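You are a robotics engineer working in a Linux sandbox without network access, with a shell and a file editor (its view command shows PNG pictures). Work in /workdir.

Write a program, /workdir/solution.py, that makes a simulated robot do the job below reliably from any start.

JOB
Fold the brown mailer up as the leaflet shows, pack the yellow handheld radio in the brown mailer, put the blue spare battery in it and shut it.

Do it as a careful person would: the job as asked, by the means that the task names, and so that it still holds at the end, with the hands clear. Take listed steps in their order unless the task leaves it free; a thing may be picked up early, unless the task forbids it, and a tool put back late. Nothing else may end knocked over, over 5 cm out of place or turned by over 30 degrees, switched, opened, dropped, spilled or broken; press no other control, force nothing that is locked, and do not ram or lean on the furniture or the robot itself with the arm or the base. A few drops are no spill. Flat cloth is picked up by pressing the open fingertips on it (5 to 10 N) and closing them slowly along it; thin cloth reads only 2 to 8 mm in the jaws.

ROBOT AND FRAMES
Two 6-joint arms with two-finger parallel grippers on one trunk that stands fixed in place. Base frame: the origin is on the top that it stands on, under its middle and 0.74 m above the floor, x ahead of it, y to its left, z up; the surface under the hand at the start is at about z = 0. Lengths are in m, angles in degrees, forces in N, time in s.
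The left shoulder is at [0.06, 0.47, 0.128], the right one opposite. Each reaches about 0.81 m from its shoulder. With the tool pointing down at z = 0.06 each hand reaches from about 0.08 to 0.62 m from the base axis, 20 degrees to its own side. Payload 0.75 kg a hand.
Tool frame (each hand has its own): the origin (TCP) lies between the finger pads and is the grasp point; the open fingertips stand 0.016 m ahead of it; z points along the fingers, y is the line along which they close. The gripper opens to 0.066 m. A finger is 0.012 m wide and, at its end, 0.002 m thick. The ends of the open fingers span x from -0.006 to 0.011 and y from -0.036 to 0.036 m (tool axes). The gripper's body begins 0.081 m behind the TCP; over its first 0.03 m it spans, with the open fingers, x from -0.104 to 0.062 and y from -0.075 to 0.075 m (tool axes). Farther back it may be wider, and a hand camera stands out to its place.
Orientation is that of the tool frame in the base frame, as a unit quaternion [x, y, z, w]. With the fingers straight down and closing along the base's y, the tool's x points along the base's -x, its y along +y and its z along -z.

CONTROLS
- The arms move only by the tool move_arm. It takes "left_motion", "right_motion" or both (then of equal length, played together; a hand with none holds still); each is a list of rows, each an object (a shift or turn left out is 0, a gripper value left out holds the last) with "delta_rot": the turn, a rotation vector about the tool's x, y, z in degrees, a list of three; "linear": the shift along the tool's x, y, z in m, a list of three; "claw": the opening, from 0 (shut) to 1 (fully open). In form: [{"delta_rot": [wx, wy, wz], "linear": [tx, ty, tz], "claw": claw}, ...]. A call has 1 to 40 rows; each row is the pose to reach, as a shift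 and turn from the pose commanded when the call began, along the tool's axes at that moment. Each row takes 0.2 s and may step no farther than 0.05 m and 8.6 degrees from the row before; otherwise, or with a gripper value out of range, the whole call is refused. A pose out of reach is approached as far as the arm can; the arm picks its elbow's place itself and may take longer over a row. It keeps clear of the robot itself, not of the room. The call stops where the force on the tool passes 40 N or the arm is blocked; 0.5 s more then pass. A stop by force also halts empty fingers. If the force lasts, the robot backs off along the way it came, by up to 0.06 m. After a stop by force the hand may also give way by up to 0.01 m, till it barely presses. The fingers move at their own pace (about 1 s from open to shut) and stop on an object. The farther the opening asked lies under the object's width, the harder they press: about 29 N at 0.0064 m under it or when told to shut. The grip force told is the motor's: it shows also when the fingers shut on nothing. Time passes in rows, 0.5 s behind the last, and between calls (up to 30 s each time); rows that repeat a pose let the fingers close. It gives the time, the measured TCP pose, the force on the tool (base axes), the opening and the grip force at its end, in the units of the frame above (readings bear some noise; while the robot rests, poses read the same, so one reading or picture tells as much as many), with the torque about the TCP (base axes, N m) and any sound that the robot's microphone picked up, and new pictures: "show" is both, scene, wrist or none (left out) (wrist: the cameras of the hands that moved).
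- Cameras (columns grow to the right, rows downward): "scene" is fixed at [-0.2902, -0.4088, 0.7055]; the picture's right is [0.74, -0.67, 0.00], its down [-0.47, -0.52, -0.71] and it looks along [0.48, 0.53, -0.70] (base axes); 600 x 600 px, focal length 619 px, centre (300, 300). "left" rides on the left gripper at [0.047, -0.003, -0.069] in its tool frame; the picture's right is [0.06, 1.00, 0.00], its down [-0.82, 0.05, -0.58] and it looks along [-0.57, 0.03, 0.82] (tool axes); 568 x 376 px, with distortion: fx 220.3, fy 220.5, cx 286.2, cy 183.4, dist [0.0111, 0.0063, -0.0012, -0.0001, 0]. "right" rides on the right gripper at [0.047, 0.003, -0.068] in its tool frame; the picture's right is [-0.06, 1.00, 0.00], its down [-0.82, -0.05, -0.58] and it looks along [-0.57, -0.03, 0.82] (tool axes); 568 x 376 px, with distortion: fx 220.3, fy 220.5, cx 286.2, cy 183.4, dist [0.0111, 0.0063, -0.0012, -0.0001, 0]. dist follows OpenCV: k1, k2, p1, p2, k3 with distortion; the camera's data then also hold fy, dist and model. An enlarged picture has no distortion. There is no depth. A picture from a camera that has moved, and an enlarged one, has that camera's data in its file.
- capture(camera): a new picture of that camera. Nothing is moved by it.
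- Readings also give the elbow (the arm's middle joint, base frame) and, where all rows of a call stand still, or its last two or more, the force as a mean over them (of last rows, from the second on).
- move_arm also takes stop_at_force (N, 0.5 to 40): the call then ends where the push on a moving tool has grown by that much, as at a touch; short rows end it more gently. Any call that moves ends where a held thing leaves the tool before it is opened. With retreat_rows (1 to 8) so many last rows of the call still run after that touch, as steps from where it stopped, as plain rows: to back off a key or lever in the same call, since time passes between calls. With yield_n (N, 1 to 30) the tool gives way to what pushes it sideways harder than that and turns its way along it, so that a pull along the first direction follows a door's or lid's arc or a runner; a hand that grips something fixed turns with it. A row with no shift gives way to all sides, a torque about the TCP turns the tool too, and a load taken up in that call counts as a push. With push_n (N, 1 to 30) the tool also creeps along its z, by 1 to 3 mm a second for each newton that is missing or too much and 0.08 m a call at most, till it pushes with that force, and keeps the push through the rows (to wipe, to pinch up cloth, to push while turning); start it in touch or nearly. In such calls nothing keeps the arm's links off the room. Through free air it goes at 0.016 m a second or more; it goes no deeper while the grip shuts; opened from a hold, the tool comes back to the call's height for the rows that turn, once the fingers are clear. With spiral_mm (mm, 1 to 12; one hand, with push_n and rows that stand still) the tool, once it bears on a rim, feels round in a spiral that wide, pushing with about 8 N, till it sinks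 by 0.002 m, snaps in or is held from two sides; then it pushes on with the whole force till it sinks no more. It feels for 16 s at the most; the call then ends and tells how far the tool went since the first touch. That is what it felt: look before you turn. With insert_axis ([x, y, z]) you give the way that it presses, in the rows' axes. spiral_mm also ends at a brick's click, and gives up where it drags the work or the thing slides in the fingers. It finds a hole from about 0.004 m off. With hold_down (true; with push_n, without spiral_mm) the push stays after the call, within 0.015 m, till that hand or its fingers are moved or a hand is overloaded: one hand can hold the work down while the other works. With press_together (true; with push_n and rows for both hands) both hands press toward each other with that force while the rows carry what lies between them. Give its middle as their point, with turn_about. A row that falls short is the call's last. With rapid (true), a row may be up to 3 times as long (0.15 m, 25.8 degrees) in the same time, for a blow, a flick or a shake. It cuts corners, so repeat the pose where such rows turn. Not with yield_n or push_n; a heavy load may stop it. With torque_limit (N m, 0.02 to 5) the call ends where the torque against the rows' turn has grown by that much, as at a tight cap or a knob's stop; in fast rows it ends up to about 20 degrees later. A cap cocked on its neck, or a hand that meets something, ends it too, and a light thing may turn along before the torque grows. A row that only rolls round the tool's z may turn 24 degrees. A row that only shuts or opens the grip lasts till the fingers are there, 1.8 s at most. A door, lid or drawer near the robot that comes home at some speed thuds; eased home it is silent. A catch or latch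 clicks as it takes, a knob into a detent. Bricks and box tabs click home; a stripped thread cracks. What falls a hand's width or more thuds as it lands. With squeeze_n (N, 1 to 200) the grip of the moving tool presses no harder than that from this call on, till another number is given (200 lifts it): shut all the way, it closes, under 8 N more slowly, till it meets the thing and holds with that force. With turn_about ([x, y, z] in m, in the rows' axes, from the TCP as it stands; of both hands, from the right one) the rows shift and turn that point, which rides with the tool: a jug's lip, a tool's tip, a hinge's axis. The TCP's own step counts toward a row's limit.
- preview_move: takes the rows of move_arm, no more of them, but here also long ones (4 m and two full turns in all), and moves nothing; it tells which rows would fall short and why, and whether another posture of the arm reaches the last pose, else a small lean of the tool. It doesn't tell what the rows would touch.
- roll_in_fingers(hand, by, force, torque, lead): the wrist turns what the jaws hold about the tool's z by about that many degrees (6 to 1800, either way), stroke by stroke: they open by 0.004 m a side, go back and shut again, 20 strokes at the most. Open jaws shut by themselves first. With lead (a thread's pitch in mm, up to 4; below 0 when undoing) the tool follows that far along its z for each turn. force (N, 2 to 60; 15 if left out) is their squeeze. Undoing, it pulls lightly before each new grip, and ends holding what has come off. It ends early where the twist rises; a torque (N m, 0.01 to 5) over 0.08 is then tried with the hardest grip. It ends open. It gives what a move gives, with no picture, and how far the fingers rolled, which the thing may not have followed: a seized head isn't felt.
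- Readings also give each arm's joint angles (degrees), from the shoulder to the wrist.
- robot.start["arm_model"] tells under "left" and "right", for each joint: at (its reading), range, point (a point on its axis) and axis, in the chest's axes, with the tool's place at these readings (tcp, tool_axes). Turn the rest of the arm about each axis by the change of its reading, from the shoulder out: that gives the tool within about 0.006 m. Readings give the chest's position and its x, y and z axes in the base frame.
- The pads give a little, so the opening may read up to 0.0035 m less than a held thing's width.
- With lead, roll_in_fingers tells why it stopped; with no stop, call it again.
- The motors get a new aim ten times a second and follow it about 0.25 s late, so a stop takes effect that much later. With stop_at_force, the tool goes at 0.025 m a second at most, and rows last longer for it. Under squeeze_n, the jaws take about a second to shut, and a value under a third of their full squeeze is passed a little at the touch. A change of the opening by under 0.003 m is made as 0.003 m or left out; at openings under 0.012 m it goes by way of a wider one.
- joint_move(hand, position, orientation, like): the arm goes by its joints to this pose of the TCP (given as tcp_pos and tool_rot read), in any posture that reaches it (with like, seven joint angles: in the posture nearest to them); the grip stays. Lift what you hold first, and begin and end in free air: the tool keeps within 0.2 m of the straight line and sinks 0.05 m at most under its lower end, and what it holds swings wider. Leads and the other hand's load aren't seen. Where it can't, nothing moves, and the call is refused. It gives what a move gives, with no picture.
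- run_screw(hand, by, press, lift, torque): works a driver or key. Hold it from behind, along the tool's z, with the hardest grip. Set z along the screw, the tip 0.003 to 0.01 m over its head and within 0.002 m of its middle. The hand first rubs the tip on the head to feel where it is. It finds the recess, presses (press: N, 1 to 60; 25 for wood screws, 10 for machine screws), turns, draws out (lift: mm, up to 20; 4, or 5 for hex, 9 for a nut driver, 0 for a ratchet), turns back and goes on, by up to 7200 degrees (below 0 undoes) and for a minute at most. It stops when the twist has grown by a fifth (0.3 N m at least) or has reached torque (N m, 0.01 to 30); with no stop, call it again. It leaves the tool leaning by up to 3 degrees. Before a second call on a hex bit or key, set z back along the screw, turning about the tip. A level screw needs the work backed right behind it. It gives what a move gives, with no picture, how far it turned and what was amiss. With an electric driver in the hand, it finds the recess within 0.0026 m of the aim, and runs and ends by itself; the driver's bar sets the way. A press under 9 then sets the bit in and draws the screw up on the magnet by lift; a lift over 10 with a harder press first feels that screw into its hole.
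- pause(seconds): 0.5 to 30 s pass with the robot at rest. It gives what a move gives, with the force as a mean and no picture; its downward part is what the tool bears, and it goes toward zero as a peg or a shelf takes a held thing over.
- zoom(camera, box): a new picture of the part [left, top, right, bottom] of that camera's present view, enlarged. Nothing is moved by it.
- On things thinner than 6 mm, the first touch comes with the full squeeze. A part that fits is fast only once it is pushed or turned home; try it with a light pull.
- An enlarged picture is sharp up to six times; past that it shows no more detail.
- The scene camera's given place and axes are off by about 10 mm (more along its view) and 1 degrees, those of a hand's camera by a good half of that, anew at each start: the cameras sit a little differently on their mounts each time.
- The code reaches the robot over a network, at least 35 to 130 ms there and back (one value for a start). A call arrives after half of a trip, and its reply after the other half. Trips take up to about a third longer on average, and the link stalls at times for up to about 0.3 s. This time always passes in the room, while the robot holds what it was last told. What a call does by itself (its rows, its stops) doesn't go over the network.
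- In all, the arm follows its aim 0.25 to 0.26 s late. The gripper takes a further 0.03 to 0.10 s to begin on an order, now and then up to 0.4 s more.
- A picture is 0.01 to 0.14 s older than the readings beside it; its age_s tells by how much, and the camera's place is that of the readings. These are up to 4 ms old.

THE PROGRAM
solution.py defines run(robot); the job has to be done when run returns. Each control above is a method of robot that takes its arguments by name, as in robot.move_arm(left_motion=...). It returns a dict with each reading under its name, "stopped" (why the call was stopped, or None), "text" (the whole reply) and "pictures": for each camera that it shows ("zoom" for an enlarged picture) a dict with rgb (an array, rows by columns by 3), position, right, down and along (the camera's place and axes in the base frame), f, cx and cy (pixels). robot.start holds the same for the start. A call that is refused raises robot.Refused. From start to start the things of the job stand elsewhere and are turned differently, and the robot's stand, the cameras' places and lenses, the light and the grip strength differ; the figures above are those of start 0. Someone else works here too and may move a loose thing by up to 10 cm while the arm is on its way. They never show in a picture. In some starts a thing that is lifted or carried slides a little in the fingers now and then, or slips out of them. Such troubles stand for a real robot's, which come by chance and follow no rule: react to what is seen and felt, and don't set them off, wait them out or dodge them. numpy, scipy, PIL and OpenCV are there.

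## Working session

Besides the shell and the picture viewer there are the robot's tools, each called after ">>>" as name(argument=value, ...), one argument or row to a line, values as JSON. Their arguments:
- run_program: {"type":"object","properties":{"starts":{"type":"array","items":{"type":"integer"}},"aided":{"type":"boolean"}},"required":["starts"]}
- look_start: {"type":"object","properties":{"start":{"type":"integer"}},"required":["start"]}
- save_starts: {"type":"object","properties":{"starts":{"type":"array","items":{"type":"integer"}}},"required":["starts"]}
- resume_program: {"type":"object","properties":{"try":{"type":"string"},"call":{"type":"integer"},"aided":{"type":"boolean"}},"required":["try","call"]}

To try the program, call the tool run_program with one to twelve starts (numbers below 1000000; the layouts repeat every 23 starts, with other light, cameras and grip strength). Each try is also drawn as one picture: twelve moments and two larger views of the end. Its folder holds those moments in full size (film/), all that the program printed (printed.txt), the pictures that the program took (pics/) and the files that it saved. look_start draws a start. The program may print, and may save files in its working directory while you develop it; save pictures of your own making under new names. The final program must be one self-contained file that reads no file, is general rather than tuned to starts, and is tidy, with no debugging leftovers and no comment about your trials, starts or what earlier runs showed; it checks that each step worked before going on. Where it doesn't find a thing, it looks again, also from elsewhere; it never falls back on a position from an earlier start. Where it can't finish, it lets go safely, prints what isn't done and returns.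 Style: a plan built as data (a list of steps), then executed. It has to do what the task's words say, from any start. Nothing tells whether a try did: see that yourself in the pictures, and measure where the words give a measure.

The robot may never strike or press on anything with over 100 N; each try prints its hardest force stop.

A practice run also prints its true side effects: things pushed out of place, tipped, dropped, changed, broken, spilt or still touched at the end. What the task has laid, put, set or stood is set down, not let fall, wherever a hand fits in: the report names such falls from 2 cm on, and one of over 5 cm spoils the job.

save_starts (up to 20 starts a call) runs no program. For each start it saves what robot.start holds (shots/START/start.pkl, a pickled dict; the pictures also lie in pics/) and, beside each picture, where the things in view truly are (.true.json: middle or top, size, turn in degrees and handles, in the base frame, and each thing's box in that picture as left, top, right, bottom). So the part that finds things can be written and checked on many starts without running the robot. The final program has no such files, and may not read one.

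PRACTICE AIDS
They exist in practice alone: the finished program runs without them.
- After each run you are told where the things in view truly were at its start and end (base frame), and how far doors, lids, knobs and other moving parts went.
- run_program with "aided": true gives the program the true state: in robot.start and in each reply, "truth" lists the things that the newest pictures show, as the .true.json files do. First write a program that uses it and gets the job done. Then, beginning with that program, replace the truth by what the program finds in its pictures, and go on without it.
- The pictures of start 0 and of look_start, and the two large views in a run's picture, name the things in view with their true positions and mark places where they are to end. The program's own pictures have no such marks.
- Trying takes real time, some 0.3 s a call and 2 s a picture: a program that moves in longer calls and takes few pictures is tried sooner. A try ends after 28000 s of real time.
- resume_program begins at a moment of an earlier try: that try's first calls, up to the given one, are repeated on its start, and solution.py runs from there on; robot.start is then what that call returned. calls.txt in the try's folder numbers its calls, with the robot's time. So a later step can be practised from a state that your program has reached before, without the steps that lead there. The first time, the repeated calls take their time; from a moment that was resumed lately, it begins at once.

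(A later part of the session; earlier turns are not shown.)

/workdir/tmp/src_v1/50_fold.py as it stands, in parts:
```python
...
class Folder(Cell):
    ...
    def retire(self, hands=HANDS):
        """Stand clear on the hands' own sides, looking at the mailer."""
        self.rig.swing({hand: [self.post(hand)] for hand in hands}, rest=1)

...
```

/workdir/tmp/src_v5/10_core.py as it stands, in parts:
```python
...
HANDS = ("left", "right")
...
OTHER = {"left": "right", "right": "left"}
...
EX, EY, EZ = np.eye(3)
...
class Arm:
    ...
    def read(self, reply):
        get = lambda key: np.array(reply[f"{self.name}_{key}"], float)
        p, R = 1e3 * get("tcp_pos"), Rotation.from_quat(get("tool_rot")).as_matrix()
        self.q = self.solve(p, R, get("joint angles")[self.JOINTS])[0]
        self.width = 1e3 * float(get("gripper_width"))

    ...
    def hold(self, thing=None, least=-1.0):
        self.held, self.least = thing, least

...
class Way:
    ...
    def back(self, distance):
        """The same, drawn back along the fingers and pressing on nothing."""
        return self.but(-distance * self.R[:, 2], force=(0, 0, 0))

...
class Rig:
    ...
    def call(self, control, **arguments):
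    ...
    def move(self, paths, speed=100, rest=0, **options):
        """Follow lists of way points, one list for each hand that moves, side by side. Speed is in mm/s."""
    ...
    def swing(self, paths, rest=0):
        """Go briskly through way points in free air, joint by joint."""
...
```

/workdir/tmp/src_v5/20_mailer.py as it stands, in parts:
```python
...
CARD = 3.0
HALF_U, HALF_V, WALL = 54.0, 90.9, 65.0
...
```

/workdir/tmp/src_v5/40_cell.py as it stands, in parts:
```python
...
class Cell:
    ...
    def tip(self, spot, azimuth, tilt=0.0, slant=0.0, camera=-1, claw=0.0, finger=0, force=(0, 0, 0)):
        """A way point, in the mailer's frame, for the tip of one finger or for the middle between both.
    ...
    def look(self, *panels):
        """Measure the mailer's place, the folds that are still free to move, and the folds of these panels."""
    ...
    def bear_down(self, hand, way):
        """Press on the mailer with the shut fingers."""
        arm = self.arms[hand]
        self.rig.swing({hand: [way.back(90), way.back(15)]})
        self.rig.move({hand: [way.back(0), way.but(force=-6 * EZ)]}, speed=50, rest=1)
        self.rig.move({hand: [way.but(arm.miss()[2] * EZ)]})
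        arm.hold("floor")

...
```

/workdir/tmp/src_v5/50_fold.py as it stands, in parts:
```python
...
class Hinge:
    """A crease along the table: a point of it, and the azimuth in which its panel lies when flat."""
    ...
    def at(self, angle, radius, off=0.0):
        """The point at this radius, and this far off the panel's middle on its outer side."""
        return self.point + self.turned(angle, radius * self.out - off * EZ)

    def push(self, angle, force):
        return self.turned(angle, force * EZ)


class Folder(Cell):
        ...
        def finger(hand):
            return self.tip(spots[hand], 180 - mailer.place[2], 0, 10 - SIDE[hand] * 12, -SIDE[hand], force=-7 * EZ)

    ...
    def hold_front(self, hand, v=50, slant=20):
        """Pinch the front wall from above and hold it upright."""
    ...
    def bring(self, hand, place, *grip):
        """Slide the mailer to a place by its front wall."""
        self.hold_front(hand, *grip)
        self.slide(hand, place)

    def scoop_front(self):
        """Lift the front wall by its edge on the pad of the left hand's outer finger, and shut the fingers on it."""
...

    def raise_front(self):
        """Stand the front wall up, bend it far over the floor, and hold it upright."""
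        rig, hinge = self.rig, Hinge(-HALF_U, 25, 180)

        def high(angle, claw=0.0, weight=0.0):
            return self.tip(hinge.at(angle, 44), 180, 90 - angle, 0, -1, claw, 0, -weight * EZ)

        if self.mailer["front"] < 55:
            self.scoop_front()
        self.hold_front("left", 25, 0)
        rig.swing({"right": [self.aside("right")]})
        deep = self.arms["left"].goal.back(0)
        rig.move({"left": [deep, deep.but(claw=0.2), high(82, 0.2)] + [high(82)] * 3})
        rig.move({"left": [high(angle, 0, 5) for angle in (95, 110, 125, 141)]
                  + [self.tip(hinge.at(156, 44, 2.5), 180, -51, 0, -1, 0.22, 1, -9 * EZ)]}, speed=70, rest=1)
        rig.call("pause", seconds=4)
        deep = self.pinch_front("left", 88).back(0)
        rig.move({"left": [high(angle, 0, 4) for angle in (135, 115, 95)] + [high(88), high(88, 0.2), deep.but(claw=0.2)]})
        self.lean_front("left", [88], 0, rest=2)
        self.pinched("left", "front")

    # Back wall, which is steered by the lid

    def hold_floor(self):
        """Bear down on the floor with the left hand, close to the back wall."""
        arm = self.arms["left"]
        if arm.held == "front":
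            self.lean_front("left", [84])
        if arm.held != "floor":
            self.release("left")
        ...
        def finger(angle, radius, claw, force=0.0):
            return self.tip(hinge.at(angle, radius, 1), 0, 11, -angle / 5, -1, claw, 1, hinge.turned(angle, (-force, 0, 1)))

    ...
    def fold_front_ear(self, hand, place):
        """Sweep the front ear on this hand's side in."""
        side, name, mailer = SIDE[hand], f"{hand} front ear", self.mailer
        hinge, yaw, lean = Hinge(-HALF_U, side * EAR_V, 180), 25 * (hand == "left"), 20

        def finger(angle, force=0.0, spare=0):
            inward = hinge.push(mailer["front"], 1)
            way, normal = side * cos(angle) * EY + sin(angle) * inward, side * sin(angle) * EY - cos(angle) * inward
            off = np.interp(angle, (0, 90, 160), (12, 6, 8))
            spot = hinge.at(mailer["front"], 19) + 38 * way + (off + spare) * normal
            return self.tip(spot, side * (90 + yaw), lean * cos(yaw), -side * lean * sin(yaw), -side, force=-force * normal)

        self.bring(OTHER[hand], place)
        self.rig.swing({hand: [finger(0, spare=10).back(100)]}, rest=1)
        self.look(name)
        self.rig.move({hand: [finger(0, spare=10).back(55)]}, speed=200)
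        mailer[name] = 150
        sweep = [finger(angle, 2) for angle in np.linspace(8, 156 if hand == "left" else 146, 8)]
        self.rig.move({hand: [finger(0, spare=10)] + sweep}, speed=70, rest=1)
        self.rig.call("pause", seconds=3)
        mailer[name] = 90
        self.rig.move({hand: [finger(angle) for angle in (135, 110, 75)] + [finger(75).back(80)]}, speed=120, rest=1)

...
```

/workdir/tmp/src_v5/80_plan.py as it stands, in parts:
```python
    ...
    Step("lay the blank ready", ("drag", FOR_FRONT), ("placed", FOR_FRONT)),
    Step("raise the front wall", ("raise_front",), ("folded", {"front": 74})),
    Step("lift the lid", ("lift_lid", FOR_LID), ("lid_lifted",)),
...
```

```bash
cd /workdir && cut -c1-250 runs/062_start5/log.txt | tail -24; grep -o 'front wall turns[^;]*;' runs/062_start5/*.txt | head; ls runs/062_start5/pics
```

```text
43 crack<scoop_front l[-97,29,40]e[10,4,-1]F[-1,0,-2]w66 > mai[144,147,2,-24,0] front=5
44 scoop_front l[-133,24,34]e[1,-1,1]F[2,-3,-1]w66 r[39,-4,4]e[4,1,0]F[1,0,14]w0 > 
45 scoop_front l[-63,24,25]e[-2,-1,0]F[-4,3,0]w20 > front=71
46 lean_front<scoop_front l[-55,24,27]e[3,-1,1]F[4,-5,0]w2 > front=78
47 release<scoop_front r[72,-30,77]e[2,-1,-1]F[-1,7,-1]w0 > 
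48 bear_down~ r[132,-58,17]e[0,0,-1]F[0,1,1]w0 > mai[143,149,2,-24,0]
49 bear_down r[131,-54,4]e[1,1,1]F[2,-5,9]w0 > 
50 bear_down r[131,-54,4]e[1,1,0]F[2,-5,16]w0 > 
51 run<_run_code l[-22,29,40]e[-4,-1,-1]F[-7,3,1]w40 > back=4 mai[146,151,5,-25,4] front=132
52 run<_run_code l[-22,29,36]e[-6,-1,-3]F[-8,2,1]w40 > back=2 mai[146,151,3,-25,2] front=134
back=2 bat[74,-238,19,-96,0] mai[146,151,3,-25,2] front=134 rad[174,-246,21,-89,0]
53 run<_run_code l[-21,30,32]e[-7,0,-5]F[-7,1,3]w40 > back=0 mai[146,152,2,-25,0] front=136 Lfe=-2 Rfe=-2
bat[74,-238,19,-96,0] mai[146,152,2,-25,0] front=136 Lfe=-2 Rfe=-2 rad[174,-246,21,-89,0]
54 run<_run_code l[-18,30,30]e[-6,0,-5]F[-6,1,10]w40 > front=140 Lfe=-7 Rfe=-7
bat[74,-238,19,-96,0] mai[146,152,2,-25,0] front=140 Lfe=-7 Rfe=-7 rad[174,-246,21,-89,0]
55 run<_run_code l[-16,30,28]e[-6,0,-5]F[-5,0,17]w40 > front=144 Lfe=-15 Rfe=-15
bat[74,-238,19,-96,0] mai[146,152,2,-25,0] front=144 Lfe=-15 Rfe=-15 rad[174,-246,21,-89,0]
56 run<_run_code l[-15,30,26]e[-6,0,-5]F[-6,0,23]w41 > front=147 Lfe=-23 Rfe=-23
bat[74,-238,19,-96,0] mai[146,152,2,-25,0] front=147 Lfe=-23 Rfe=-23 rad[174,-246,21,-89,0]
57 run<_run_code l[-14,30,24]e[-7,0,-4]F[-7,0,29]w41 > front=150 Lfe=-31 Rfe=-31
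bat[74,-238,19,-96,0] mai[146,152,2,-25,0] front=150 Lfe=-31 Rfe=-31 rad[174,-246,21,-89,0]
61 run<_run_code l[-78,30,49]e[1,0,0]F[3,-3,0]w39 > front=94 Lfe=-36 Rfe=-36
bat[74,-238,19,-96,0] mai[146,152,2,-25,0] front=94 Lfe=-36 Rfe=-36 Rtop=1 rad[174,-246,21,-89,0]
bat[74,-238,19,-96,0] mai[146,152,2,-25,0] front=94 Lfe=-36 Rfe=-36 Rtop=1 rad[174,-246,21,-89,0]
047_scene.json
047_scene.png
076_scene.json
076_scene.png
077_left.json
077_left.png
```

```bash
cd /workdir && python3 - <<'EOF'
import re
p='src/50_fold.py'; s=open(p).read()
a=s.index('    def raise_front(self):'); b=s.index('    # Back wall, which is steered by the lid')
s=s[:a]+'''    def raise_front(self):
        """Stand the front wall up and press it far over the floor, which splays its ears, so that it springs back to upright."""
        rig, mailer, hinge = self.rig, self.mailer, Hinge(-HALF_U, 25, 180)

        def pusher(angle, radius, tilt, push=0.0, weight=0.0, claw=0.6):
            return self.tip(hinge.at(angle, radius, 2.5), 180, tilt, 0, -1, claw, 1, hinge.push(angle, push) - weight * EZ)

        if mailer["front"] < 55:
            self.scoop_front()
        self.hold_front("left", 25, 0)
        self.bear_down("right", self.tip((130, -55, CARD + 0.5), -60, 15, force=-14 * EZ))
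        self.arms["left"].hold()
        rig.move({"left": [pusher(82, 24, 8, 2, claw=0.2), pusher(82, 50, 5, 2, claw=0.5), pusher(100, 52, 0, 3),
                           pusher(120, 53, -10, 3, 1), pusher(135, 54, -15, 3, 4), pusher(147, 54, -15, 2, 20)]}, speed=60, rest=1)
        rig.call("pause", seconds=5)
        mailer["front"], mailer["left front ear"], mailer["right front ear"] = 87, -15, -15
        clear = pusher(75, 54, 0)
        rig.move({"left": [pusher(135, 54, -15, 2), pusher(110, 54, -5), clear, clear.back(70)]})
        self.retire(*HANDS)

'''+s[b:]
s=s.replace('''        self.bring(OTHER[hand], place)
        self.rig.swing({hand: [finger(0, spare=10).back(100)]}, rest=1)
        self.look(name)
        self.rig.move({hand: [finger(0, spare=10).back(55)]}, speed=200)
        mailer[name] = 150
        sweep = [finger(angle, 2) for angle in np.linspace(8, 156 if hand == "left" else 146, 8)]
        self.rig.move({hand: [finger(0, spare=10)] + sweep}, speed=70, rest=1)
''','''        self.bring(OTHER[hand], place)
        self.rig.swing({hand: [finger(0, spare=10).back(100)]}, rest=1)
        self.look(name)
        begin = min(0, mailer[name])
        self.rig.move({hand: [finger(begin, spare=10).back(55)]}, speed=200)
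        mailer[name] = 150
        sweep = [finger(angle, 2) for angle in np.linspace(begin + 8, 156 if hand == "left" else 146, 9)]
        self.rig.move({hand: [finger(begin, spare=10)] + sweep}, speed=70, rest=1)
''')
open(p,'w').write(s)
p='src/80_plan.py'; s=open(p).read()
s=s.replace('("folded", {"front": 74})','("folded", {"front": 80, "left front ear": -60, "right front ear": -60})')
open(p,'w').write(s)
EOF
python3 dev/build.py runs/060_start19/ck_1.pkl && python3 dev/dry.py | tail -30; python3 dev/build.py runs/061_start5/ck_2.pkl stop=12
```

```text
resume: try 060_start19 call 29
##   329s roll_side 3 {l.cam/Lwing: 4, l.cam/lid: 4, l.finger/Lfe: -1, l.finger/Louter: 0, l.finger/Lbe: -1, l.finger/Linner: 0, l.finger/Ltop: 0, r.finger/Rfe: 0, r.finger/Rinner: 2, r.finger/Rbe: 0, r.finger/Rtop: 0}
##   333s roll_side 16 {r.finger/Rfe: 0, r.finger/Rinner: 2, r.finger/Rbe: 0, r.finger/Rtop: 0, l.finger/Linner: -1, l.finger/Louter: -1, l.finger/Ltop: -1, l.finger/Lfe: -1, l.finger/Lbe: -1, l.cam/Lwing: 4, l.cam/lid: 4}
##   334s roll_side 3 {l.cam/Lwing: 4, l.cam/lid: 4, l.finger/Lfe: -1, l.finger/Louter: 0, l.finger/Lbe: -1, l.finger/Linner: 0, l.finger/Ltop: 0, r.finger/Rfe: 0, r.finger/Rinner: 2, r.finger/Rbe: 0, r.finger/Rtop: 0}
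##   338s roll_side 16 {r.finger/Rfe: 0, r.finger/Rinner: 2, r.finger/Rbe: 0, r.finger/Rtop: 0, l.finger/Linner: -1, l.finger/Louter: -1, l.finger/Ltop: -1, l.finger/Lfe: -1, l.finger/Lbe: -1, l.cam/Lwing: 4, l.cam/lid: 4}
##   340s roll_side 4 {l.cam/Lwing: 4, l.cam/lid: 4, l.finger/Lfe: -1, l.finger/Louter: 0, l.finger/Lbe: -1, l.finger/Linner: 0, l.finger/Ltop: 0, r.finger/Rfe: 0, r.finger/Rinner: 2, r.finger/Rbe: 0, r.finger/Rtop: 0}
##   341s roll_side 5 {l.cam/Lwing: 4, l.cam/lid: 4, r.finger/Rfe: 0, r.finger/Rinner: 2, r.finger/Rbe: 0, r.finger/Rtop: 0}
##   343s release retire 8 {r.finger/Rfe: 0, r.finger/Rinner: -1, r.finger/Rbe: 0, r.finger/Router: -1, r.finger/Rtop: 0}
== 14 lock the left side call 35 t 346 > 
== 15 fold the left wing in call 35 t 352 > 
##   367s take stand_lid 13 {r.finger/tuck: -1}
##   372s release stand_lid 8 {l.finger/front: 2}
##   378s fold_wing 18 {l.rail/tuck: 7, l.finger/Lwing: 0}
== 16 fold the right wing in call 36 t 383 > 
##   389s take stand_lid 13 {hands: 7, l.finger/tuck: -1}
##   391s stand_lid fold_wing 6 {hands: 8}
##   393s release stand_lid 8 {hands: 8, r.finger/tuck: -1}
##   399s fold_wing 18 {r.rail/tuck: 7, r.finger/Rwing: 0}
== 17 fold the tuck flap call 37 t 404 > 
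##   416s fold_tuck 13 {l.cam/tuck: 2}
##   420s release fold_tuck 8 {l.finger/tuck: -1}
== 18 turn the box for packing call 37 t 422 > 
##   429s release retire 8 {r.finger/front: 2}
== 19 pack the radio call 37 t 431 > 
##   449s set_down pack 10 {r.rail/lid: 5}
##   450s set_down pack 4 {r.rail/lid: 5}
== 20 put the spare battery in call 37 t 453 > 
== 21 bring the lid over call 37 t 474 > 
== 22 shut the mailer call 37 t 485 > 
## LEFT 0
## time 509
resume: try 061_start5 call 37
```

>>> resume_program(
  try="061_start5",
  call=37,
  aided=true,
)

```text
start 5: the program ran to its end; ended at 380 s after 186 calls; force stops 0; side effects: none; picture: runs/063_start5/film.png
truly, at the start (base frame, m): brown mailer middle [0.139, 0.123, 0.002], turned -98.0 degrees; yellow handheld radio middle [0.174, -0.246, 0.021], turned -89.0 degrees; brown mailer inside top [0.143, 0.122, 0.003], turned -98.0 degrees; blue spare battery middle [0.074, -0.238, 0.019], turned -96.0 degrees; brown mailer lid middle [0.309, 0.099, 0.002], turned to -0.0 degrees (shut 90.0, open 0.0); brown mailer tuck flap middle [0.389, 0.088, 0.002], turned to -0.0 degrees (shut 90.0, open 0.0); brown mailer right lid wing middle [0.294, -0.004, 0.002], turned to 0.0 degrees (shut 90.0, open 0.0); brown mailer left lid wing middle [0.323, 0.201, 0.002], turned to 0.0 degrees (shut 90.0, open 0.0); brown mailer back wall middle [0.225, 0.111, 0.002], turned to -0.0 degrees (shut 90.0, open 0.0); brown mailer right back ear middle [0.208, 0.001, 0.002], turned to 0.0 degrees (shut 90.0, open 0.0); brown mailer left back ear middle [0.238, 0.221, 0.002], turned to 0.0 degrees (shut 90.0, open 0.0); mailer leaflet middle [0.581, 0.078, 0.133], turned -95.0 degrees; brown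 mailer right outer wall middle [0.122, 0.0, 0.002], turned to -0.0 degrees (shut 90.0, open 0.0); brown mailer left outer wall middle [0.156, 0.245, 0.002], turned to -0.0 degrees (shut 90.0, open 0.0); black job board middle [0.119, -0.24, 0.012], turned -92.0 degrees; brown mailer right wall top middle [0.117, -0.035, 0.002], turned to 0.0 degrees (shut 90.0, open 0.0)
truly, at the end (base frame, m): brown mailer middle [0.203, 0.151, 0.002], turned -110.0 degrees; yellow handheld radio middle [0.174, -0.246, 0.021], turned -89.0 degrees; brown mailer inside top [0.207, 0.149, 0.003], turned -110.0 degrees; blue spare battery middle [0.074, -0.238, 0.019], turned -96.0 degrees; brown mailer right lid wing middle [0.253, 0.021, 0.101], turned to 0.6 degrees (shut 90.0, open 0.0); brown mailer left front ear middle [0.205, 0.245, 0.033], turned to 86.0 degrees (shut 90.0, open 0.0); brown mailer right wall top middle [0.172, 0.068, 0.067], turned to 87.8 degrees (shut 90.0, open 0.0); brown mailer left lid wing middle [0.326, 0.215, 0.101], turned to 0.2 degrees (shut 90.0, open 0.0); brown mailer left back ear middle [0.262, 0.224, 0.032], turned to 86.0 degrees (shut 90.0, open 0.0); brown mailer right outer wall middle [0.171, 0.065, 0.034], turned to 89.6 degrees (shut 90.0, open 0.0); brown mailer left wall top middle [0.259, 0.3, 0.002], turned to 0.0 degrees (shut 90.0, open 0.0); brown mailer left outer wall middle [0.246, 0.266, 0.002], turned to 0.0 degrees (shut 90.0, open 0.0); brown mailer right inner wall middle [0.174, 0.072, 0.035], turned to 91.6 degrees (shut 90.0, open 0.0); brown mailer left inner wall middle [0.271, 0.333, 0.002], turned to -0.0 degrees (shut 90.0, open 0.0); brown mailer lid middle [0.29, 0.118, 0.101], turned to -50.0 degrees (shut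 90.0, open 0.0); brown mailer tuck flap middle [0.347, 0.097, 0.154], turned to 0.8 degrees (shut 90.0, open 0.0)
truly, parts that move: brown mailer lid turns from 90 (shut) to 0 (open) degrees: -0 at the start, -95.5 to 82.8 on the way, -50 at the end; brown mailer tuck flap turns from 90 (shut) to 0 (open) degrees: -0 at the start, -0 to 9.1 on the way, 0.8 at the end; brown mailer right lid wing turns from 90 (shut) to 0 (open) degrees: 0 at the start, 0 to 0.7 on the way, 0.6 at the end; brown mailer left lid wing turns from 90 (shut) to 0 (open) degrees: 0 at the start, 0 to 0.3 on the way, 0.2 at the end; brown mailer back wall turns from 90 (shut) to 0 (open) degrees: -0 at the start, -0 to 138.5 on the way, 90.9 at the end; brown mailer right back ear turns from 90 (shut) to 0 (open) degrees: 0 at the start, -5.6 to 146.2 on the way, 89.5 at the end; brown mailer left back ear turns from 90 (shut) to 0 (open) degrees: 0 at the start, -5.6 to 148.2 on the way, 86 at the end; brown mailer right outer wall turns from 90 (shut) to 0 (open) degrees: -0 at the start, -0 to 91.1 on the way, 89.6 at the end
LEFT 11
```

```bash
cd /workdir && awk '/^== 2 /,/^== 4 /' runs/063_start5/log.txt | cut -c1-230 | tail -32; awk '/^== 5 /,/^== 6 /' runs/063_start5/log.txt | cut -c1-230;  awk '/^== 10 /,/^== end/' runs/063_start5/log.txt | cut -c1-230; grep '^##' runs/063_start5/log.txt
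```

```text
45 scoop_front<raise_front l[-63,24,25]e[-2,-1,0]F[-5,4,0]w20 > front=71
46 lean_front<scoop_front l[-56,24,26]e[2,-1,1]F[4,-4,-2]w2 > front=78
47 release<scoop_front r[72,-30,77]e[2,0,-1]F[1,8,-1]w0 > 
48 bear_down<raise_front~ r[132,-58,17]e[0,0,-1]F[0,0,1]w0 > 
49 bear_down<raise_front r[131,-56,4]e[1,-1,1]F[1,-9,10]w0 > mai[142,148,2,-24,0]
50 bear_down<raise_front r[131,-56,4]e[1,-1,0]F[0,-3,16]w0 > 
51 raise_front l[-19,28,28]e[-9,3,-5]F[-9,3,18]w42 > mai[147,151,2,-25,0] front=140 Lfe=-5 Rfe=-5
53 raise_front l[-71,25,122]e[-1,0,-1]F[0,1,-2]w40 > front=84
54 release<retire r[141,-72,85]e[0,2,-1]F[0,-1,-2]w0 > 
55 retire<raise_front~ l[1,163,169]e[-2,0,-1]F[2,-2,1]w66 r[118,-113,172]e[-1,0,2]F[0,2,-2]w66 > 
58 LOOK run<_run_code [144. 147. -23.]->[150. 153. -25.] front=81 back=-0 lid=1 Lfe=-5 Rfe=-4 318:445/354:456/302:429 > 
== 3 lift the lid call 58 t 106 > 
59 take<hold_front~ l[-74,24,125]e[-1,-1,1]F[-1,3,0]w33 > 
62 LOOK take<hold_front [150. 153. -25.]->[150. 153. -25.] front=82 back=-0 lid=0 136:283/353:455/303:427 > 
63 take<hold_front l[-65,25,75]e[-1,0,0]F[1,-1,2]w33 > 
64 take<hold_front l[-57,27,23]e[1,2,-2]F[-1,-1,5]w2 > front=82
65 lean_front<hold_front l[-56,27,23]e[0,2,-2]F[-2,3,9]w2 > front=86
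66 slide<bring l[-58,27,23]e[-2,2,-2]F[0,-1,5]w2 > mai[149,145,2,-42,0]
67 lean_front<hold_floor l[-59,27,23]e[-2,2,-2]F[3,-1,8]w2 > 
68 release<hold_floor l[-65,26,111]e[0,1,1]F[0,-1,-2]w23 > front=84
69 bear_down<hold_floor~ l[35,40,20]e[0,0,2]F[1,0,1]w8 > 
70 bear_down<hold_floor l[38,40,5]e[0,0,2]F[-4,1,16]w8 > 
71 bear_down<hold_floor l[37,40,5]e[-1,0,0]F[3,-2,13]w7 > 
72 lift_lid~ r[300,-22,85]e[5,3,1]F[1,-7,-1]w66 > 
74 LOOK lift_lid [155. 145. -42.]->[153. 147. -42.] front=81 back=-1 lid=0 107:252/285:449 > 
75 approach<crack~ r[292,-24,12]e[1,1,0]F[0,1,2]w66 > 
78 crack<lift_lid r[282,-26,2]e[0,-1,1]F[12,-6,6]w66 l[39,41,5]e[-2,1,0]F[-4,-1,16]w7 > 
79 crack<lift_lid r[275,-27,48]e[-1,-2,3]F[8,-2,-2]w66 > back=6 mai[148,147,2,-43,0] lid=8 tuck=3
80 lift_lid r[129,-26,168]e[-2,-1,6]F[5,-6,7]w33 > back=0 lid=83 tuck=9
81 lift_lid r[270,-26,129]e[-3,-1,0]F[0,1,2]w66 > lid=37 tuck=1
83 LOOK lid_lifted [153. 147. -42.]->[152. 150. -42.] front=81 back=-0 lid=37 100:264/245:471 > 
== 4 raise the back wall call 83 t 139 > 
== 5 fold the right front ear in call 117 t 195 > back=73 bat[74,-238,19,-96,0] mai[150,183,2,-15,0] front=88 Lbe=-1 Lfe=-4 lid=-47 Rbe=-1 Rfe=-4 tuck=1 rad[174,-246,21,-89,0]
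118 slide<bring l[-55,53,30]e[-1,3,-2]F[-3,5,11]w2 > mai[212,138,2,0,0]
119 fold_front_ear~ r[-78,-161,111]e[-1,-2,-2]F[0,-1,0]w0 > 
121 LOOK fold_front_ear [215. 138.   0.]->[214. 139.  -0.] back=71 lid=-47 Rfe=-4 100:142/308:541 > 
122 fold_front_ear r[-82,-144,71]e[-2,-1,1]F[1,2,1]w0 > 
123 fold_front_ear r[-30,-60,22]e[-2,1,0]F[0,-7,2]w0 > back=71 mai[214,138,2,1,0] Rfe=170
125 fold_front_ear r[-24,-132,97]e[-3,-1,-2]F[1,1,-2]w0 > Rfe=98
127 LOOK run<_run_code [214. 139.  -0.]->[217. 139.   1.] back=71 lid=-48 Rfe=93 170:231/297:527 > 
== 6 fold the right back ear in call 127 t 212 > 
== 10 roll the right side over call 189 t 325 > 
190 take<stand_back~ l[51,87,134]e[1,0,0]F[-4,2,-2]w30 > 
193 LOOK take<stand_back [219. 138. -11.]->[219. 138. -11.] front=82 back=69 lid=-50 Lbe=82 105:247/215:269/275:478 OUTLINE+731 > 
194 take<stand_back l[44,88,84]e[2,1,0]F[1,0,2]w30 > 
195 take<stand_back l[34,88,33]e[-1,1,-2]F[1,0,3]w2 > Lbe=89
196 stand_back<roll_side l[28,88,28]e[0,1,-2]F[3,-3,0]w2 > back=80
197 start_roll<roll_side r[0,-222,51]e[0,0,0]F[0,0,1]w0 > 
198 roll<start_roll r[0,-83,82]e[0,-2,-2]F[0,-7,0]w0 > mai[209,145,2,-16,0] Lbe=95 Rbe=95 Rinner=9 Router=91 Rtop=10
199 stand_back<start_roll l[24,91,23]e[1,4,-2]F[3,-2,0]w2 > back=91 Rbe=90
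200 roll<start_roll r[-2,-75,82]e[-2,2,1]F[1,2,7]w28 > mai[207,150,2,-19,0] Lbe=98 Rinner=16 Rtop=23
202 LOOK start_roll<roll_side [219. 138. -11.]->[212. 153. -19.] front=81 back=91 lid=-51 56:146/205:446 > 
203 roll<start_roll r[8,-72,65]e[8,-2,-3]F[3,-4,8]w28 > mai[203,155,2,-22,0] Lbe=101 Rfe=96 Rinner=19 Rtop=90
204 roll<start_roll r[5,-75,52]e[5,-5,-9]F[1,0,4]w28 > mai[202,153,2,-22,0] Rfe=90 Rinner=51 Router=89 Rtop=94
205 roll<roll_side r[0,-62,10]e[0,-1,-2]F[0,-8,0]w32 > Rinner=66
206 roll_side r[3,-89,13]e[3,-1,-5]F[-2,9,-3]w8 > mai[204,152,3,-21,1] Rinner=110 Rtop=70
   !! 207 ['heard: click, click']
207 roll_side r[2,-89,5]e[2,-1,-1]F[1,-6,17]w9 > front=88 Lbe=99 Rinner=99 Rtop=82
208 roll_side r[1,-90,5]e[1,-3,-1]F[0,-3,7]w18 > 
209 roll_side r[1,-87,95]e[1,0,0]F[-1,0,-2]w33 > 
210 release<retire l[4,77,105]e[-1,1,-2]F[0,0,-3]w23 > Lbe=86
211 retire<roll_side~ l[-48,142,169]e[0,-1,-1]F[2,-2,2]w66 r[60,-178,170]e[1,0,0]F[0,7,0]w66 > 
214 LOOK rolled [212. 153. -19.]->[206. 152. -20.] front=87 back=90 lid=-50 Router=91 Rtop=86 Rinner=95 248:352/184:331/269:482 > 
== 11 lock the right side call 214 t 369 > 
215 lock_side~ r[-1,-86,92]e[-1,0,14]F[-1,3,2]w53 > 
218 lock_side r[2,-86,69]e[2,0,0]F[-2,4,29]w53 > Rinner=92 Rtop=89
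219 lock_side r[1,-87,93]e[1,-1,-2]F[0,-3,-2]w53 > 
220 retire<lock_side~ r[71,-178,169]e[-1,0,-1]F[1,7,2]w66 > 
223 LOOK rolled<locked [206. 152. -20.]->[205. 152. -20.] front=87 back=90 lid=-50 Router=91 Rtop=87 Rinner=95 246:359/180:328/267:482 > 
== 12 lift the left side call 223 t 379 > 
== end call 223 t 379.3 back=91 bat[74,-238,19,-96,0] mai[203,151,2,-20,0] front=88 Lbe=86 Lfe=86 lid=-50 Rbe=90 Rfe=90 Rinner=92 Rwing=1 Router=90 Rtop=88 tuck=1 rad[174,-246,21,-89,0]
## LEFT 11
```

```bash
cd /workdir && cat src/30_vision.py; awk '/^== 7 /,/^== end/' runs/061_start2/log.txt | grep -v 'withdraw\|retire' | cut -c1-200 | head -30; for s in 15 8 9; do awk '/^== 5 /,/^== 6/' runs/061_start$s/log.txt | grep 'LOOK\|##\|Rfe' | cut -c1-200; done
```

```text
# ---------------------------------------------------------------- pictures

class View:
    """A picture, the calibrated place of its camera, and its colours relative to the green table top."""

    def __init__(self, picture, arm=None, mount=None):
        self.rgb = np.asarray(picture["rgb"])
        self.lens = {key: picture[key] for key in ("f", "fy", "cx", "cy", "dist") if key in picture}
        self.arm, self.mount = arm, arm.mount if arm else mount
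        self.p = 1e3 * np.array(picture["position"], float)
        self.R = Rotation.from_matrix(np.c_[picture["right"], picture["down"], picture["along"]]).as_matrix()
        if arm:
            self.q = arm.q.copy()
            p, R = arm.chain(self.q)[:2]
            self.p, self.R = R.T @ (self.p - p), R.T @ self.R
        smooth = cv2.GaussianBlur(self.rgb.astype(np.float32), (0, 0), 0.7) + 3
        self.light = smooth.mean(2)
        red, green = np.log(smooth[..., 0] / smooth[..., 1]), np.log(smooth[..., 1] / smooth[..., 2])
        top = (red < -0.06) & (green > 0) & (green - red > 0.2) & (self.light > 35)
        cast = (np.median(red[top]), np.median(green[top])) if top.sum() > 1000 else (-0.18, 0.15)
        self.red, self.green = red - cast[0], green - cast[1]
        self.table = (self.red < 0.1) & (np.abs(self.green) < 0.13) & (self.light > 22)
        self.card = (self.red > 0.25) & (self.red < 0.6) & (self.green > 0.04) & (self.green < 0.42) & (self.light > 25)
        self.brown = smooth[..., 0] * np.exp(-cast[0] - 0.18) - 0.5 * (smooth[..., 1] + smooth[..., 2])

    def camera(self):
        p, R = self.p + self.R @ self.mount[:3], self.R @ spin(self.mount[3:])
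        if self.arm:
            tcp, tool = self.arm.chain(self.q + self.arm.zero)[:2]
            p, R = tcp + tool @ p, tool @ R
        return p, R

    def project(self, points, camera=None):
        """Pixel positions of base-frame points; those behind the camera come far outside the picture."""
        p, R = camera or self.camera()
        local = (points - p) @ R
        depth = np.maximum(local[..., 2], 1.0)
        x, y = local[..., 0] / depth, local[..., 1] / depth
        k1, k2, p1, p2, k3 = self.lens.get("dist", np.zeros(5))
        r2 = np.minimum(x * x + y * y, 4)
        gain = 1 + r2 * (k1 + r2 * (k2 + r2 * k3))
        x, y = x * gain + 2 * p1 * x * y + p2 * (r2 + 2 * x * x), y * gain + p1 * (r2 + 2 * y * y) + 2 * p2 * x * y
        pixels = np.stack([self.lens["cx"] + self.lens["f"] * x,
                           self.lens["cy"] + self.lens.get("fy", self.lens["f"]) * y], -1)
        return np.where(local[..., 2:] > 20, pixels, -1e4)

    def holds(self, pixels, margin=0):
        height, width = self.light.shape
        return (pixels > margin).all(-1) & (pixels[..., 0] < width - margin) & (pixels[..., 1] < height - margin)

    @staticmethod
    def sample(image, pixels):
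        return map_coordinates(image.astype(np.float32), [pixels[..., 1] - 0.5, pixels[..., 0] - 0.5], order=1)


class Edges:
    """The mailer's edges that a view should show against the table, and where it does show them."""

    def __init__(self, view, mailer, reach):
        self.view, self.mailer = view, mailer
        camera = view.camera()
        turns, shifts = (part[EDGE_OWNERS] for part in mailer.frames())
        placed = lambda flat: np.einsum("nij,nj->ni", turns, flat) + shifts
        rays = camera[0] - placed(EDGE_POINTS)
        facing = np.einsum("ni,ni->n", turns[:, :, 2], rays) / np.linalg.norm(rays, axis=1)
        flat = EDGE_POINTS + np.sign(facing)[:, None] * EZ * CARD / 2
        pixels = view.project(placed(flat), camera)
        outward = view.project(placed(flat + EDGE_NORMALS), camera) - pixels
        normals = view.project(placed(flat + np.cross(EDGE_NORMALS, EZ)), camera) - pixels
        normals = normals[:, ::-1] * (1, -1) / (np.linalg.norm(normals, axis=1, keepdims=True) + 1e-9)
        scale = (normals * outward).sum(1)
        normals *= np.sign(scale)[:, None]
        keep = np.flatnonzero(view.holds(pixels, 5) & (np.abs(facing) > 0.15))
        meets = lambda mm: mailer.range_along(camera[0], placed(flat + mm * EDGE_NORMALS)[keep] - camera[0])
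        keep = keep[(meets(-0.5) > 0.99) & np.isinf(meets(3.5))]
        narrow = np.isfinite(meets(9))
        if reach > 8:
            keep, narrow = keep[~narrow], narrow[~narrow]
        self.expected = len(keep)
        shift, found = self.search(pixels[keep], normals[keep], reach, narrow)
        keep = keep[found]
        self.flat, self.owners, self.normals = flat[keep], EDGE_OWNERS[keep], normals[keep]
        self.seen = pixels[keep] + shift[found, None] * self.normals

    def search(self, pixels, normals, reach, narrow):
        """Along each normal, the nearest good step from card to something else."""
        steps = np.arange(-reach - 10, reach + 10.01, 0.5)
        lines = pixels[:, None] + steps[None, :, None] * normals[:, None]
        total = lambda image: np.pad(np.cumsum(self.view.sample(image, lines), 1), ((0, 0), (1, 0)))
        card, table, brown = total(self.view.card), total(self.view.table), self.view.sample(self.view.brown, lines)
        k = np.arange(20, len(steps) - 20)
        drop = (brown[:, k - 1] - brown[:, k + 1]) * self.view.holds(lines[:, k], 3)
        on_card = (card[:, k - 2] - card[:, k - 10]) / 8 > 0.7
        on_table = ((table[:, k + 20] - table[:, k + 3]) / 17 > 0.35) | (narrow[:, None] & (drop > 3))
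        score = drop * on_card * on_table * (1 - 0.5 * np.abs(steps[k]) / reach)
        rows, best = np.arange(len(pixels)), score.argmax(1)
        found = (score[rows, best] > 1) & (best > 0) & (best < len(k) - 1)
        best = np.clip(best, 1, len(k) - 2)
        a, b, c = drop[rows, best - 1], drop[rows, best], drop[rows, best + 1]
        return steps[k][best] + 0.5 * np.clip(0.5 * (a - c) / (a - 2 * b + c - 1e-6), -1, 1), found

    def misfit(self, frames=None):
        turns, shifts = frames or self.mailer.frames()
        points = np.einsum("nij,nj->ni", turns[self.owners], self.flat) + shifts[self.owners]
        return ((self.view.project(points) - self.seen) * self.normals).sum(1)

    def agreeing(self):
        return np.abs(self.misfit()) < 1.5


def fit(views, mailer, unknowns, reaches, centres=None):
    """Adjust the unknowns, given as (array, index, spread), till the mailer's edges lie where the views show them."""
    get = lambda: np.array([array[index] for array, index, _ in unknowns])
    spread = np.array([s for _, _, s in unknowns], float)
    centres = get() if centres is None else centres

    def misfit(values):
        for (array, index, _), value in zip(unknowns, values):
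            array[index] = value
        frames = mailer.frames()
        return np.concatenate([e.misfit(frames) for e in edges])

    for reach in reaches:
        edges = [Edges(view, mailer, reach) for view in views]
        values = get()
        base = misfit(values)
        J = np.array([(misfit(values + 0.01 * e) - base) / 0.01 for e in np.eye(len(values))]).T
        step = np.zeros(len(values))
        for _ in range(5):
            weight = 1 / (1 + ((base + J @ step) / (0.15 * reach)) ** 2) / (0.4 * reach) ** 2
            information = J.T @ (J * weight[:, None]) + np.diag(spread ** -2)
            step = -np.linalg.solve(information, J.T @ (weight * base) + (values - centres) / spread ** 2)
        misfit(values + step)
    return edges


def agreement(edges):
    """The share of the expected edge points that were found in their places."""
    return sum(each.agreeing().sum() for each in edges) / max(1, sum(each.expected for each in edges))


def loose(array, spreads):
    return [(array, index, spread) for index, spread in enumerate(spreads)]


class Outline:
    """How much more card than table (mm2) the views show where the mailer is taken to be."""

    def __init__(self, views, mailer):
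        self.mailer, self.layers = mailer, []
        for view in views:
            p, R = view.camera()
            evidence = cv2.resize((1.0 * view.card - view.table).astype(np.float32), None, fx=0.5, fy=0.5, interpolation=cv2.INTER_AREA)
            area = (2 * np.linalg.norm(mailer.at(0, 0, 0) - p) / view.lens["f"]) ** 2
            self.layers.append((view, p, R, area * evidence))
        self.best = self.score()

    def score(self):
        corners, total = self.mailer.corners(), 0.0
        for view, p, R, evidence in self.layers:
            ahead = np.maximum(0, 21 - (corners - p) @ R[:, 2])
            pixels = np.round(8 * view.project(corners + ahead[:, None] * R[:, 2], (p, R)) - 8).astype(np.int32)
            mask = np.zeros(evidence.shape, np.uint8)
            for outline in np.split(pixels, np.flatnonzero(np.diff(CORNER_OWNERS)) + 1):
                cv2.fillPoly(mask, [outline], 1, shift=4)
            total += evidence[mask > 0].sum()
        return total

    def try_steps(self, array, steps, gain):
        """Take the best of these changes to the mailer's place or folds, if it gains enough."""
        before, scores = array.copy(), []
        for step in steps:
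            array[:] = before + step
            scores.append(self.score())
        better = max(scores) > self.best + gain
        array[:] = before + better * steps[np.argmax(scores)]
        self.best = max(scores) if better else self.best
        return better

    def search(self, panels):
        """Move the mailer and bend these panels as far as the views plainly ask for it. Tells whether they do."""
        mailer, first = self.mailer, self.best
        for _ in range(8):
            moved = False
            for size in (40, 20, 10, 5):
                moved |= self.try_steps(mailer.place, size * np.r_[np.diag((1, 1, 0.4)), -np.diag((1, 1, 0.4))], 1000)
            for name in panels:
                bend = 1.0 * (np.array(NAMES) == name)
                ways = [bend, bend - (np.array(NAMES) == "lid")] if name == "back" else [bend]
                angles = np.arange(-70, 91, 8) if name == "lid" else np.arange(0, 121, 8)
                moved |= self.try_steps(mailer.folds, [way * (angle - mailer[name]) for way in ways for angle in angles], 600)
            if not moved:
                break
        return self.best > first

    def roam(self, panels):
        """The same, from the best of many places far around."""
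        self.try_steps(self.mailer.place, (np.indices((7, 7, 9)).reshape(3, -1).T - (3, 3, 4)) * (40, 40, 18), 1000)
        self.search(panels)


def search_blank(views, turns):
    """The place at which the flat blank best covers the card that the views show."""
    cell, half = 4.0, 85
    grid = np.stack([*np.meshgrid(np.arange(-400, 800, cell), np.arange(-500, 700, cell)), np.full((300, 300), CARD)], -1)
    evidence = np.zeros(grid.shape[:2], np.float32)
    for view in views:
        evidence += view.sample(1.0 * view.card - view.table, view.project(grid))
    best = (-np.inf, None)
    for turn in turns:
        shape = np.zeros((2 * half + 1, 2 * half + 1), np.uint8)
        for panel in PANELS.values():
            corners = np.array(panel[3]) @ spin(turn * EZ)[:2, :2].T / cell + half
            cv2.fillPoly(shape, [np.round(16 * corners).astype(np.int32)], 1, shift=4)
        pattern = 2 * shape.astype(np.float32) - cv2.dilate(shape, np.ones((11, 11), np.uint8))
        _, score, _, (column, row) = cv2.minMaxLoc(cv2.matchTemplate(evidence, pattern, cv2.TM_CCORR))
        if score > best[0]:
            best = score, vec(*grid[row + half, column + half, :2], turn)
    return best[1]
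== 7 fold the left front ear in call 130 t 233 > 
133 take<hold_front~ r[-69,-84,124]e[-4,0,-2]F[1,-7,-1]w33 > 
136 LOOK take<hold_front [222. 129. -16.]->[222. 129. -16.] front=77 back=71 lid=-50 252:405/104:264/293:571 > 
137 take<hold_front r[-73,-68,74]e[-1,-1,-3]F[2,-7,0]w33 > 
138 take<hold_front r[-60,-47,32]e[1,3,0]F[2,-5,1]w2 > front=77
139 lean_front<hold_front r[-56,-47,32]e[0,3,0]F[-1,6,10]w2 > front=85
140 fold_front_ear~ l[-77,160,113]e[0,1,0]F[1,-1,1]w0 > 
142 LOOK fold_front_ear [222. 129. -16.]->[221. 130. -16.] back=69 lid=-49 Lfe=-2 99:138/279:558 > 
143 fold_front_ear l[-78,145,68]e[0,1,-2]F[2,1,1]w0 > 
144 fold_front_ear l[-32,58,22]e[2,2,-1]F[4,4,2]w0 > Lfe=149
146 fold_front_ear l[-21,131,99]e[0,-1,0]F[0,-2,-3]w0 > Lfe=86
148 LOOK run<_run_code [221. 130. -16.]->[221. 129. -15.] back=69 lid=-49 Lfe=0 65:204/284:553 OUTLINE+835 > 
## Trouble with the step 'fold the left front ear in': it is not seen to have worked.
155 recover~ l[-32,92,234]e[-1,-1,-1]F[3,-1,1]w66 r[26,-112,235]e[1,1,0]F[0,-4,-1]w66 > 
158 LOOK recover [221. 129. -15.]->[221. 128. -16.] front=77 back=70 lid=-49 209:409/273:426/340:570 > 
162 LOOK run<_run_code [221. 128. -16.]->[221. 128. -16.] front=77 back=70 lid=-50 Lfe=13 220:388/290:458/348:560 OUTLINE+917 > 
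163 take<hold_front~ r[-86,-84,123]e[-4,0,0]F[2,-6,-2]w33 > 
166 LOOK take<hold_front [221. 128. -16.]->[221. 128. -16.] front=78 back=69 lid=-49 219:384/120:322/278:559 OUTLINE+1377 > 
167 take<hold_front r[-71,-66,77]e[0,1,0]F[-1,0,1]w33 > 
168 take<hold_front r[-60,-48,31]e[1,2,0]F[0,-4,1]w2 > front=77
169 lean_front<hold_front r[-56,-49,32]e[0,1,0]F[-1,6,10]w2 > mai[213,136,2,-15,0] front=86
170 fold_front_ear~ l[-76,159,113]e[0,0,0]F[3,-1,0]w0 > 
172 LOOK fold_front_ear [221. 128. -16.]->[220. 129. -15.] back=68 lid=-49 Lfe=12 76:128/283:546 > 
173 fold_front_ear l[-79,144,71]e[-1,0,1]F[1,1,2]w0 > 
174 fold_front_ear l[-32,57,23]e[1,1,1]F[4,2,2]w0 > Lfe=150
176 fold_front_ear l[-21,129,99]e[0,-2,0]F[0,-1,-2]w0 > Lfe=89
178 LOOK run<_run_code [220. 129. -15.]->[219. 129. -15.] back=69 lid=-49 Lfe=0 70:208/286:559 OUTLINE+944 > 
## Trouble with the step 'fold the left front ear in': it is not seen to have worked.
185 recover~ l[-30,93,235]e[0,0,0]F[3,0,2]w66 r[25,-113,235]e[1,1,0]F[-1,-6,-3]w66 > 
188 LOOK recover [219. 129. -15.]->[219. 128. -16.] front=77 back=69 lid=-49 212:408/272:424/350:574 > 
== 5 fold the right front ear in call 107 t 188 > back=72 bat[73,-270,19,-85,0] mai[154,182,2,-16,0] front=87 Lbe=-1 Lfe=-1 lid=-47 Rbe=-1 Rfe=-2 tuck=1 rad[173,-256,21,-78,0]
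111 LOOK fold_front_ear [215. 138.   0.]->[214. 139.  -0.] back=67 lid=-44 Rfe=-5 53:91/293:479 > 
113 fold_front_ear r[-32,-59,22]e[-4,1,0]F[0,-8,0]w0 > mai[214,137,2,1,0] Rfe=170
115 fold_front_ear r[-20,-133,97]e[0,-1,0]F[1,2,-2]w0 > Rfe=97
117 LOOK run<_run_code [214. 139.  -0.]->[217. 139.   1.] back=68 lid=-46 Rfe=-2 93:208/291:491 OUTLINE+1054 > 
## Trouble with the step 'fold the right front ear in': it is not seen to have worked.
127 LOOK recover [217. 139.   1.]->[217. 139.   1.] front=77 back=69 lid=-47 321:507/240:388/307:486 OUTLINE+6703 > 
131 LOOK run<_run_code [217. 139.   1.]->[217. 139.   1.] front=77 back=70 lid=-48 Rfe=95 299:434/295:449/302:474 OUTLINE+4826 > 
== 5 fold the right front ear in call 129 t 218 > back=73 bat[112,-270,19,-88,0] mai[155,185,2,-16,0] front=88 Lbe=-1 Lfe=-1 lid=-48 Rbe=-1 Rfe=-1 tuck=1 rad[213,-263,21,-81,0]
133 LOOK fold_front_ear [215. 138.   0.]->[216. 138.   0.] back=71 lid=-47 Rfe=-2 92:123/296:549 > 
135 fold_front_ear r[-34,-58,23]e[-5,2,0]F[0,-6,0]w0 > mai[216,141,2,2,0] Rfe=169
137 fold_front_ear r[-23,-133,97]e[-2,-2,-2]F[0,-1,-4]w0 > Rfe=97
139 LOOK run<_run_code [216. 138.   0.]->[218. 138.   1.] back=71 lid=-47 Rfe=-1 134:215/292:551 OUTLINE+877 > 
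## Trouble with the step 'fold the right front ear in': it is not seen to have worked.
149 LOOK recover [218. 138.   1.]->[218. 138.   1.] front=77 back=71 lid=-48 365:501/284:415/352:560 OUTLINE+1527 > 
153 LOOK run<_run_code [218. 138.   1.]->[218. 137.   1.] front=78 back=71 lid=-48 Rfe=98 319:438/315:458/280:553 OUTLINE+4020 > 
== 5 fold the right front ear in call 107 t 190 > back=74 bat[34,-218,19,-96,0] mai[163,184,2,-15,0] front=87 Lbe=-1 Lfe=-1 lid=-48 Rbe=-1 Rfe=-1 Rwing=1 tuck=1 rad[135,-225,21,-89,0]
111 LOOK fold_front_ear [215. 138.   0.]->[213. 139.  -1.] back=70 lid=-46 Rfe=-1 100:137/286:542 > 
113 fold_front_ear r[-31,-60,23]e[-3,0,0]F[0,-7,1]w0 > mai[218,141,2,0,0] Rfe=167
115 fold_front_ear r[-23,-134,97]e[-2,-2,-2]F[-1,2,-2]w0 > Rfe=96
117 LOOK run<_run_code [213. 139.  -1.]->[215. 139.   0.] back=72 lid=-48 Rfe=-2 135:223/295:543 OUTLINE+661 > 
## Trouble with the step 'fold the right front ear in': it is not seen to have worked.
127 LOOK recover [215. 139.   0.]->[215. 139.  -0.] front=76 back=71 lid=-47 288:427/266:423/332:493 OUTLINE+5642 > 
131 LOOK run<_run_code [215. 139.  -0.]->[215. 139.  -0.] front=76 back=72 lid=-48 Rfe=97 302:433/323:465/329:489 OUTLINE+3421 > 
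```

```bash
cd /workdir && cat dev/veval.py | head -60; cat dev/tile.py; ls runs/061_start2/pics | sed -n 1,200p | tr '\n' ' ' | cut -c1-1500
```

```text
"""veval.py [-all] [-p=dx,dy,dt] runs... : replay the looks of runs with the present sources; lists the bad ones"""
import sys,glob,pickle,time,os
exec(''.join(open(f).read() for f in sorted(glob.glob('/workdir/src/[0-8]*.py'))))
np.set_printoptions(precision=0,suppress=True,linewidth=200)
TN={'front':'front wall','back':'back wall','lid':'lid','tuck':'tuck flap'}
for h in HANDS: TN.update({f'{h} front ear':f'{h} front ear',f'{h} back ear':f'{h} back ear',f'{h} wing':f'{h} lid wing',f'{h} outer':f'{h} outer wall',f'{h} spine':f'{h} wall top',f'{h} inner':f'{h} inner wall'})
_P={}
def picfile(d,n):
    if d not in _P:
        C=[int(l.split()[0]) for l in open(d+'/calls.txt') if 'capture' in l]; F=sorted(glob.glob(d+'/pics/*.png'),key=lambda f:int(f.split('/')[-1].split('_')[0]))
        _P[d]=dict(zip(C[::-1],F[::-1]))
    return _P[d][n]
def mkview(d,n,cam,lens,pose):
    f=picfile(d,n); assert f.endswith(cam+'.png'),(f,cam)
    rgb=cv2.imread(f)[...,::-1]
    p,R=pose
    return View(dict(rgb=rgb,position=p/1e3,right=R[:,0],down=R[:,1],along=R[:,2],**lens),None,np.zeros(6))
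class A: held=None
def replay(d,L,shift=0):
    c=object.__new__(Packer); c.mailer=m=Mailer(); m.place[:],m.folds[:]=L['was']; m.place+=shift; c.fast=set(L['fast'])
    V={cam:mkview(d,n,cam,lens,pose) for n,cam,lens,pose in L['views']}
    c.arms={h:A() for h in HANDS}
    for h in HANDS:
        if h not in V: c.arms[h].held=L.get('held',{}).get(h,'x')
    c.view=lambda k:V[k]; c.V=V; c.err=None
    try: c.look(*L['panels'])
    except Failed as e: c.err=e
    return c
def one(job):
    d,shift=job; out=[]; LL=[L for L in pickle.load(open(d+'/looks.pkl','rb')) if L['who']!='find']; offs=[]
    for L in LL:
        t=time.time(); c=replay(d,L,shift); m=c.mailer; T=L['truth']; b=T['brown mailer']
        off=m.place-vec(1e3*b['centre'][0],1e3*b['centre'][1],b['yaw']+90); off[2]=(off[2]+180)%360-180
        fe={n:m[n]-T[TN[n]]['now'] for n in NAMES[1:] if TN[n] in T and (n in L['panels'] or abs(m[n]-T[TN[n]]['now'])>14)}
        E=[Edges(v,m,3) for v in c.V.values()]
        out.append((d,L['n'],L['who'],off,fe,[(e.agreeing().sum(),e.expected) for e in E],c.err,time.time()-t))
    return out
if __name__=='__main__':
    from multiprocessing import Pool
    shift=next((vec(*map(float,a[3:].split(','))) for a in sys.argv if a.startswith('-p=')),0)
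    D=[d for p in sys.argv[1:] if p[0]!='-' for d in sorted(glob.glob(f'/workdir/runs/{p}*')) if os.path.exists(d+'/looks.pkl')]
    n=bad=0; tt=0
    for out in Pool(2).map(one,[(d,shift) for d in D],1):
        if not out: continue
        o0=np.median([o[3] for o in out[:5]],0)
        for d,k,who,off,fe,q,err,t in out:
            e=off-o0; big={short:round(v) for short,v in fe.items() if abs(v)>(22 if 'spine' in short or 'inner' in short else 9)}; isbad=np.hypot(*e[:2])>8 or abs(e[2])>3 or big or err
            n+=1; bad+=bool(isbad); tt+=t
            if isbad or '-all' in sys.argv: print(d[14:],k,who[:22],e,big,'/'.join(f'{a}:{b}' for a,b in q),err or '')
    print(bad,'bad of',n,'mean time',round(tt/n,2))
import sys
from PIL import Image,ImageDraw
out=sys.argv[1]; cols=int(sys.argv[2]); w=int(sys.argv[3]); f=sys.argv[4:]
ims=[Image.open(x).convert('RGB') for x in f]
ims=[m.resize((w,round(m.size[1]*w/m.size[0])),Image.LANCZOS) for m in ims]
rows=[ims[i:i+cols] for i in range(0,len(ims),cols)]
H=sum(max(m.size[1] for m in r) for r in rows)
W=Image.new('RGB',(w*min(cols,len(ims)),H)); y=0;k=0
for r in rows:
    for i,m in enumerate(r):
        ImageDraw.Draw(m).text((4,4),f[k].split('/')[-1][:-4],fill=(255,255,0)); k+=1
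        W.paste(m,(i*w,y))
    y+=max(m.size[1] for m in r)
W.save(out)
000_left.json 000_left.png 000_right.json 000_right.png 000_scene.json 000_scene.png 003_scene.json 003_scene.png 005_left.json 005_left.png 008_left.json 008_left.png 010_left.json 010_left.png 013_left.json 013_left.png 015_left.json 015_left.png 018_left.json 018_left.png 022_right.json 022_right.png 024_right.json 024_right.png 027_right.json 027_right.png 029_right.json 029_right.png 032_right.json 032_right.png 034_right.json 034_right.png 044_left.json 044_left.png 045_right.json 045_right.png 046_scene.json 046_scene.png 068_right.json 068_right.png 069_scene.json 069_scene.png 078_right.json 078_right.png 079_scene.json 079_scene.png 088_right.json 088_right.png 089_scene.json 089_scene.png 092_left.json 092_left.png 093_right.json 093_right.png 094_scene.json 094_scene.png 107_right.json 107_right.png 108_scene.json 108_scene.png 115_left.json 115_left.png 116_scene.json 116_scene.png 127_right.json 127_right.png 128_scene.json 128_scene.png 131_right.json 131_right.png 132_scene.json 132_scene.png 138_right.json 138_right.png 139_scene.json 139_scene.png 142_right.json 142_right.png 143_scene.json 143_scene.png 152_right.json 152_right.png 153_scene.json 153_scene.png 157_left.json 157_left.png 158_right.json 158_right.png 159_scene.json 159_scene.png 164_left.json 164_left.png 165_scene.json 165_scene.png 170_left.json 170_left.png 171_scene.json 171_scene.png 179_left.json 179_left.png 180_right.json 180_right.png 181_scene.json 181_scene.png 183_left.json 183_le
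```

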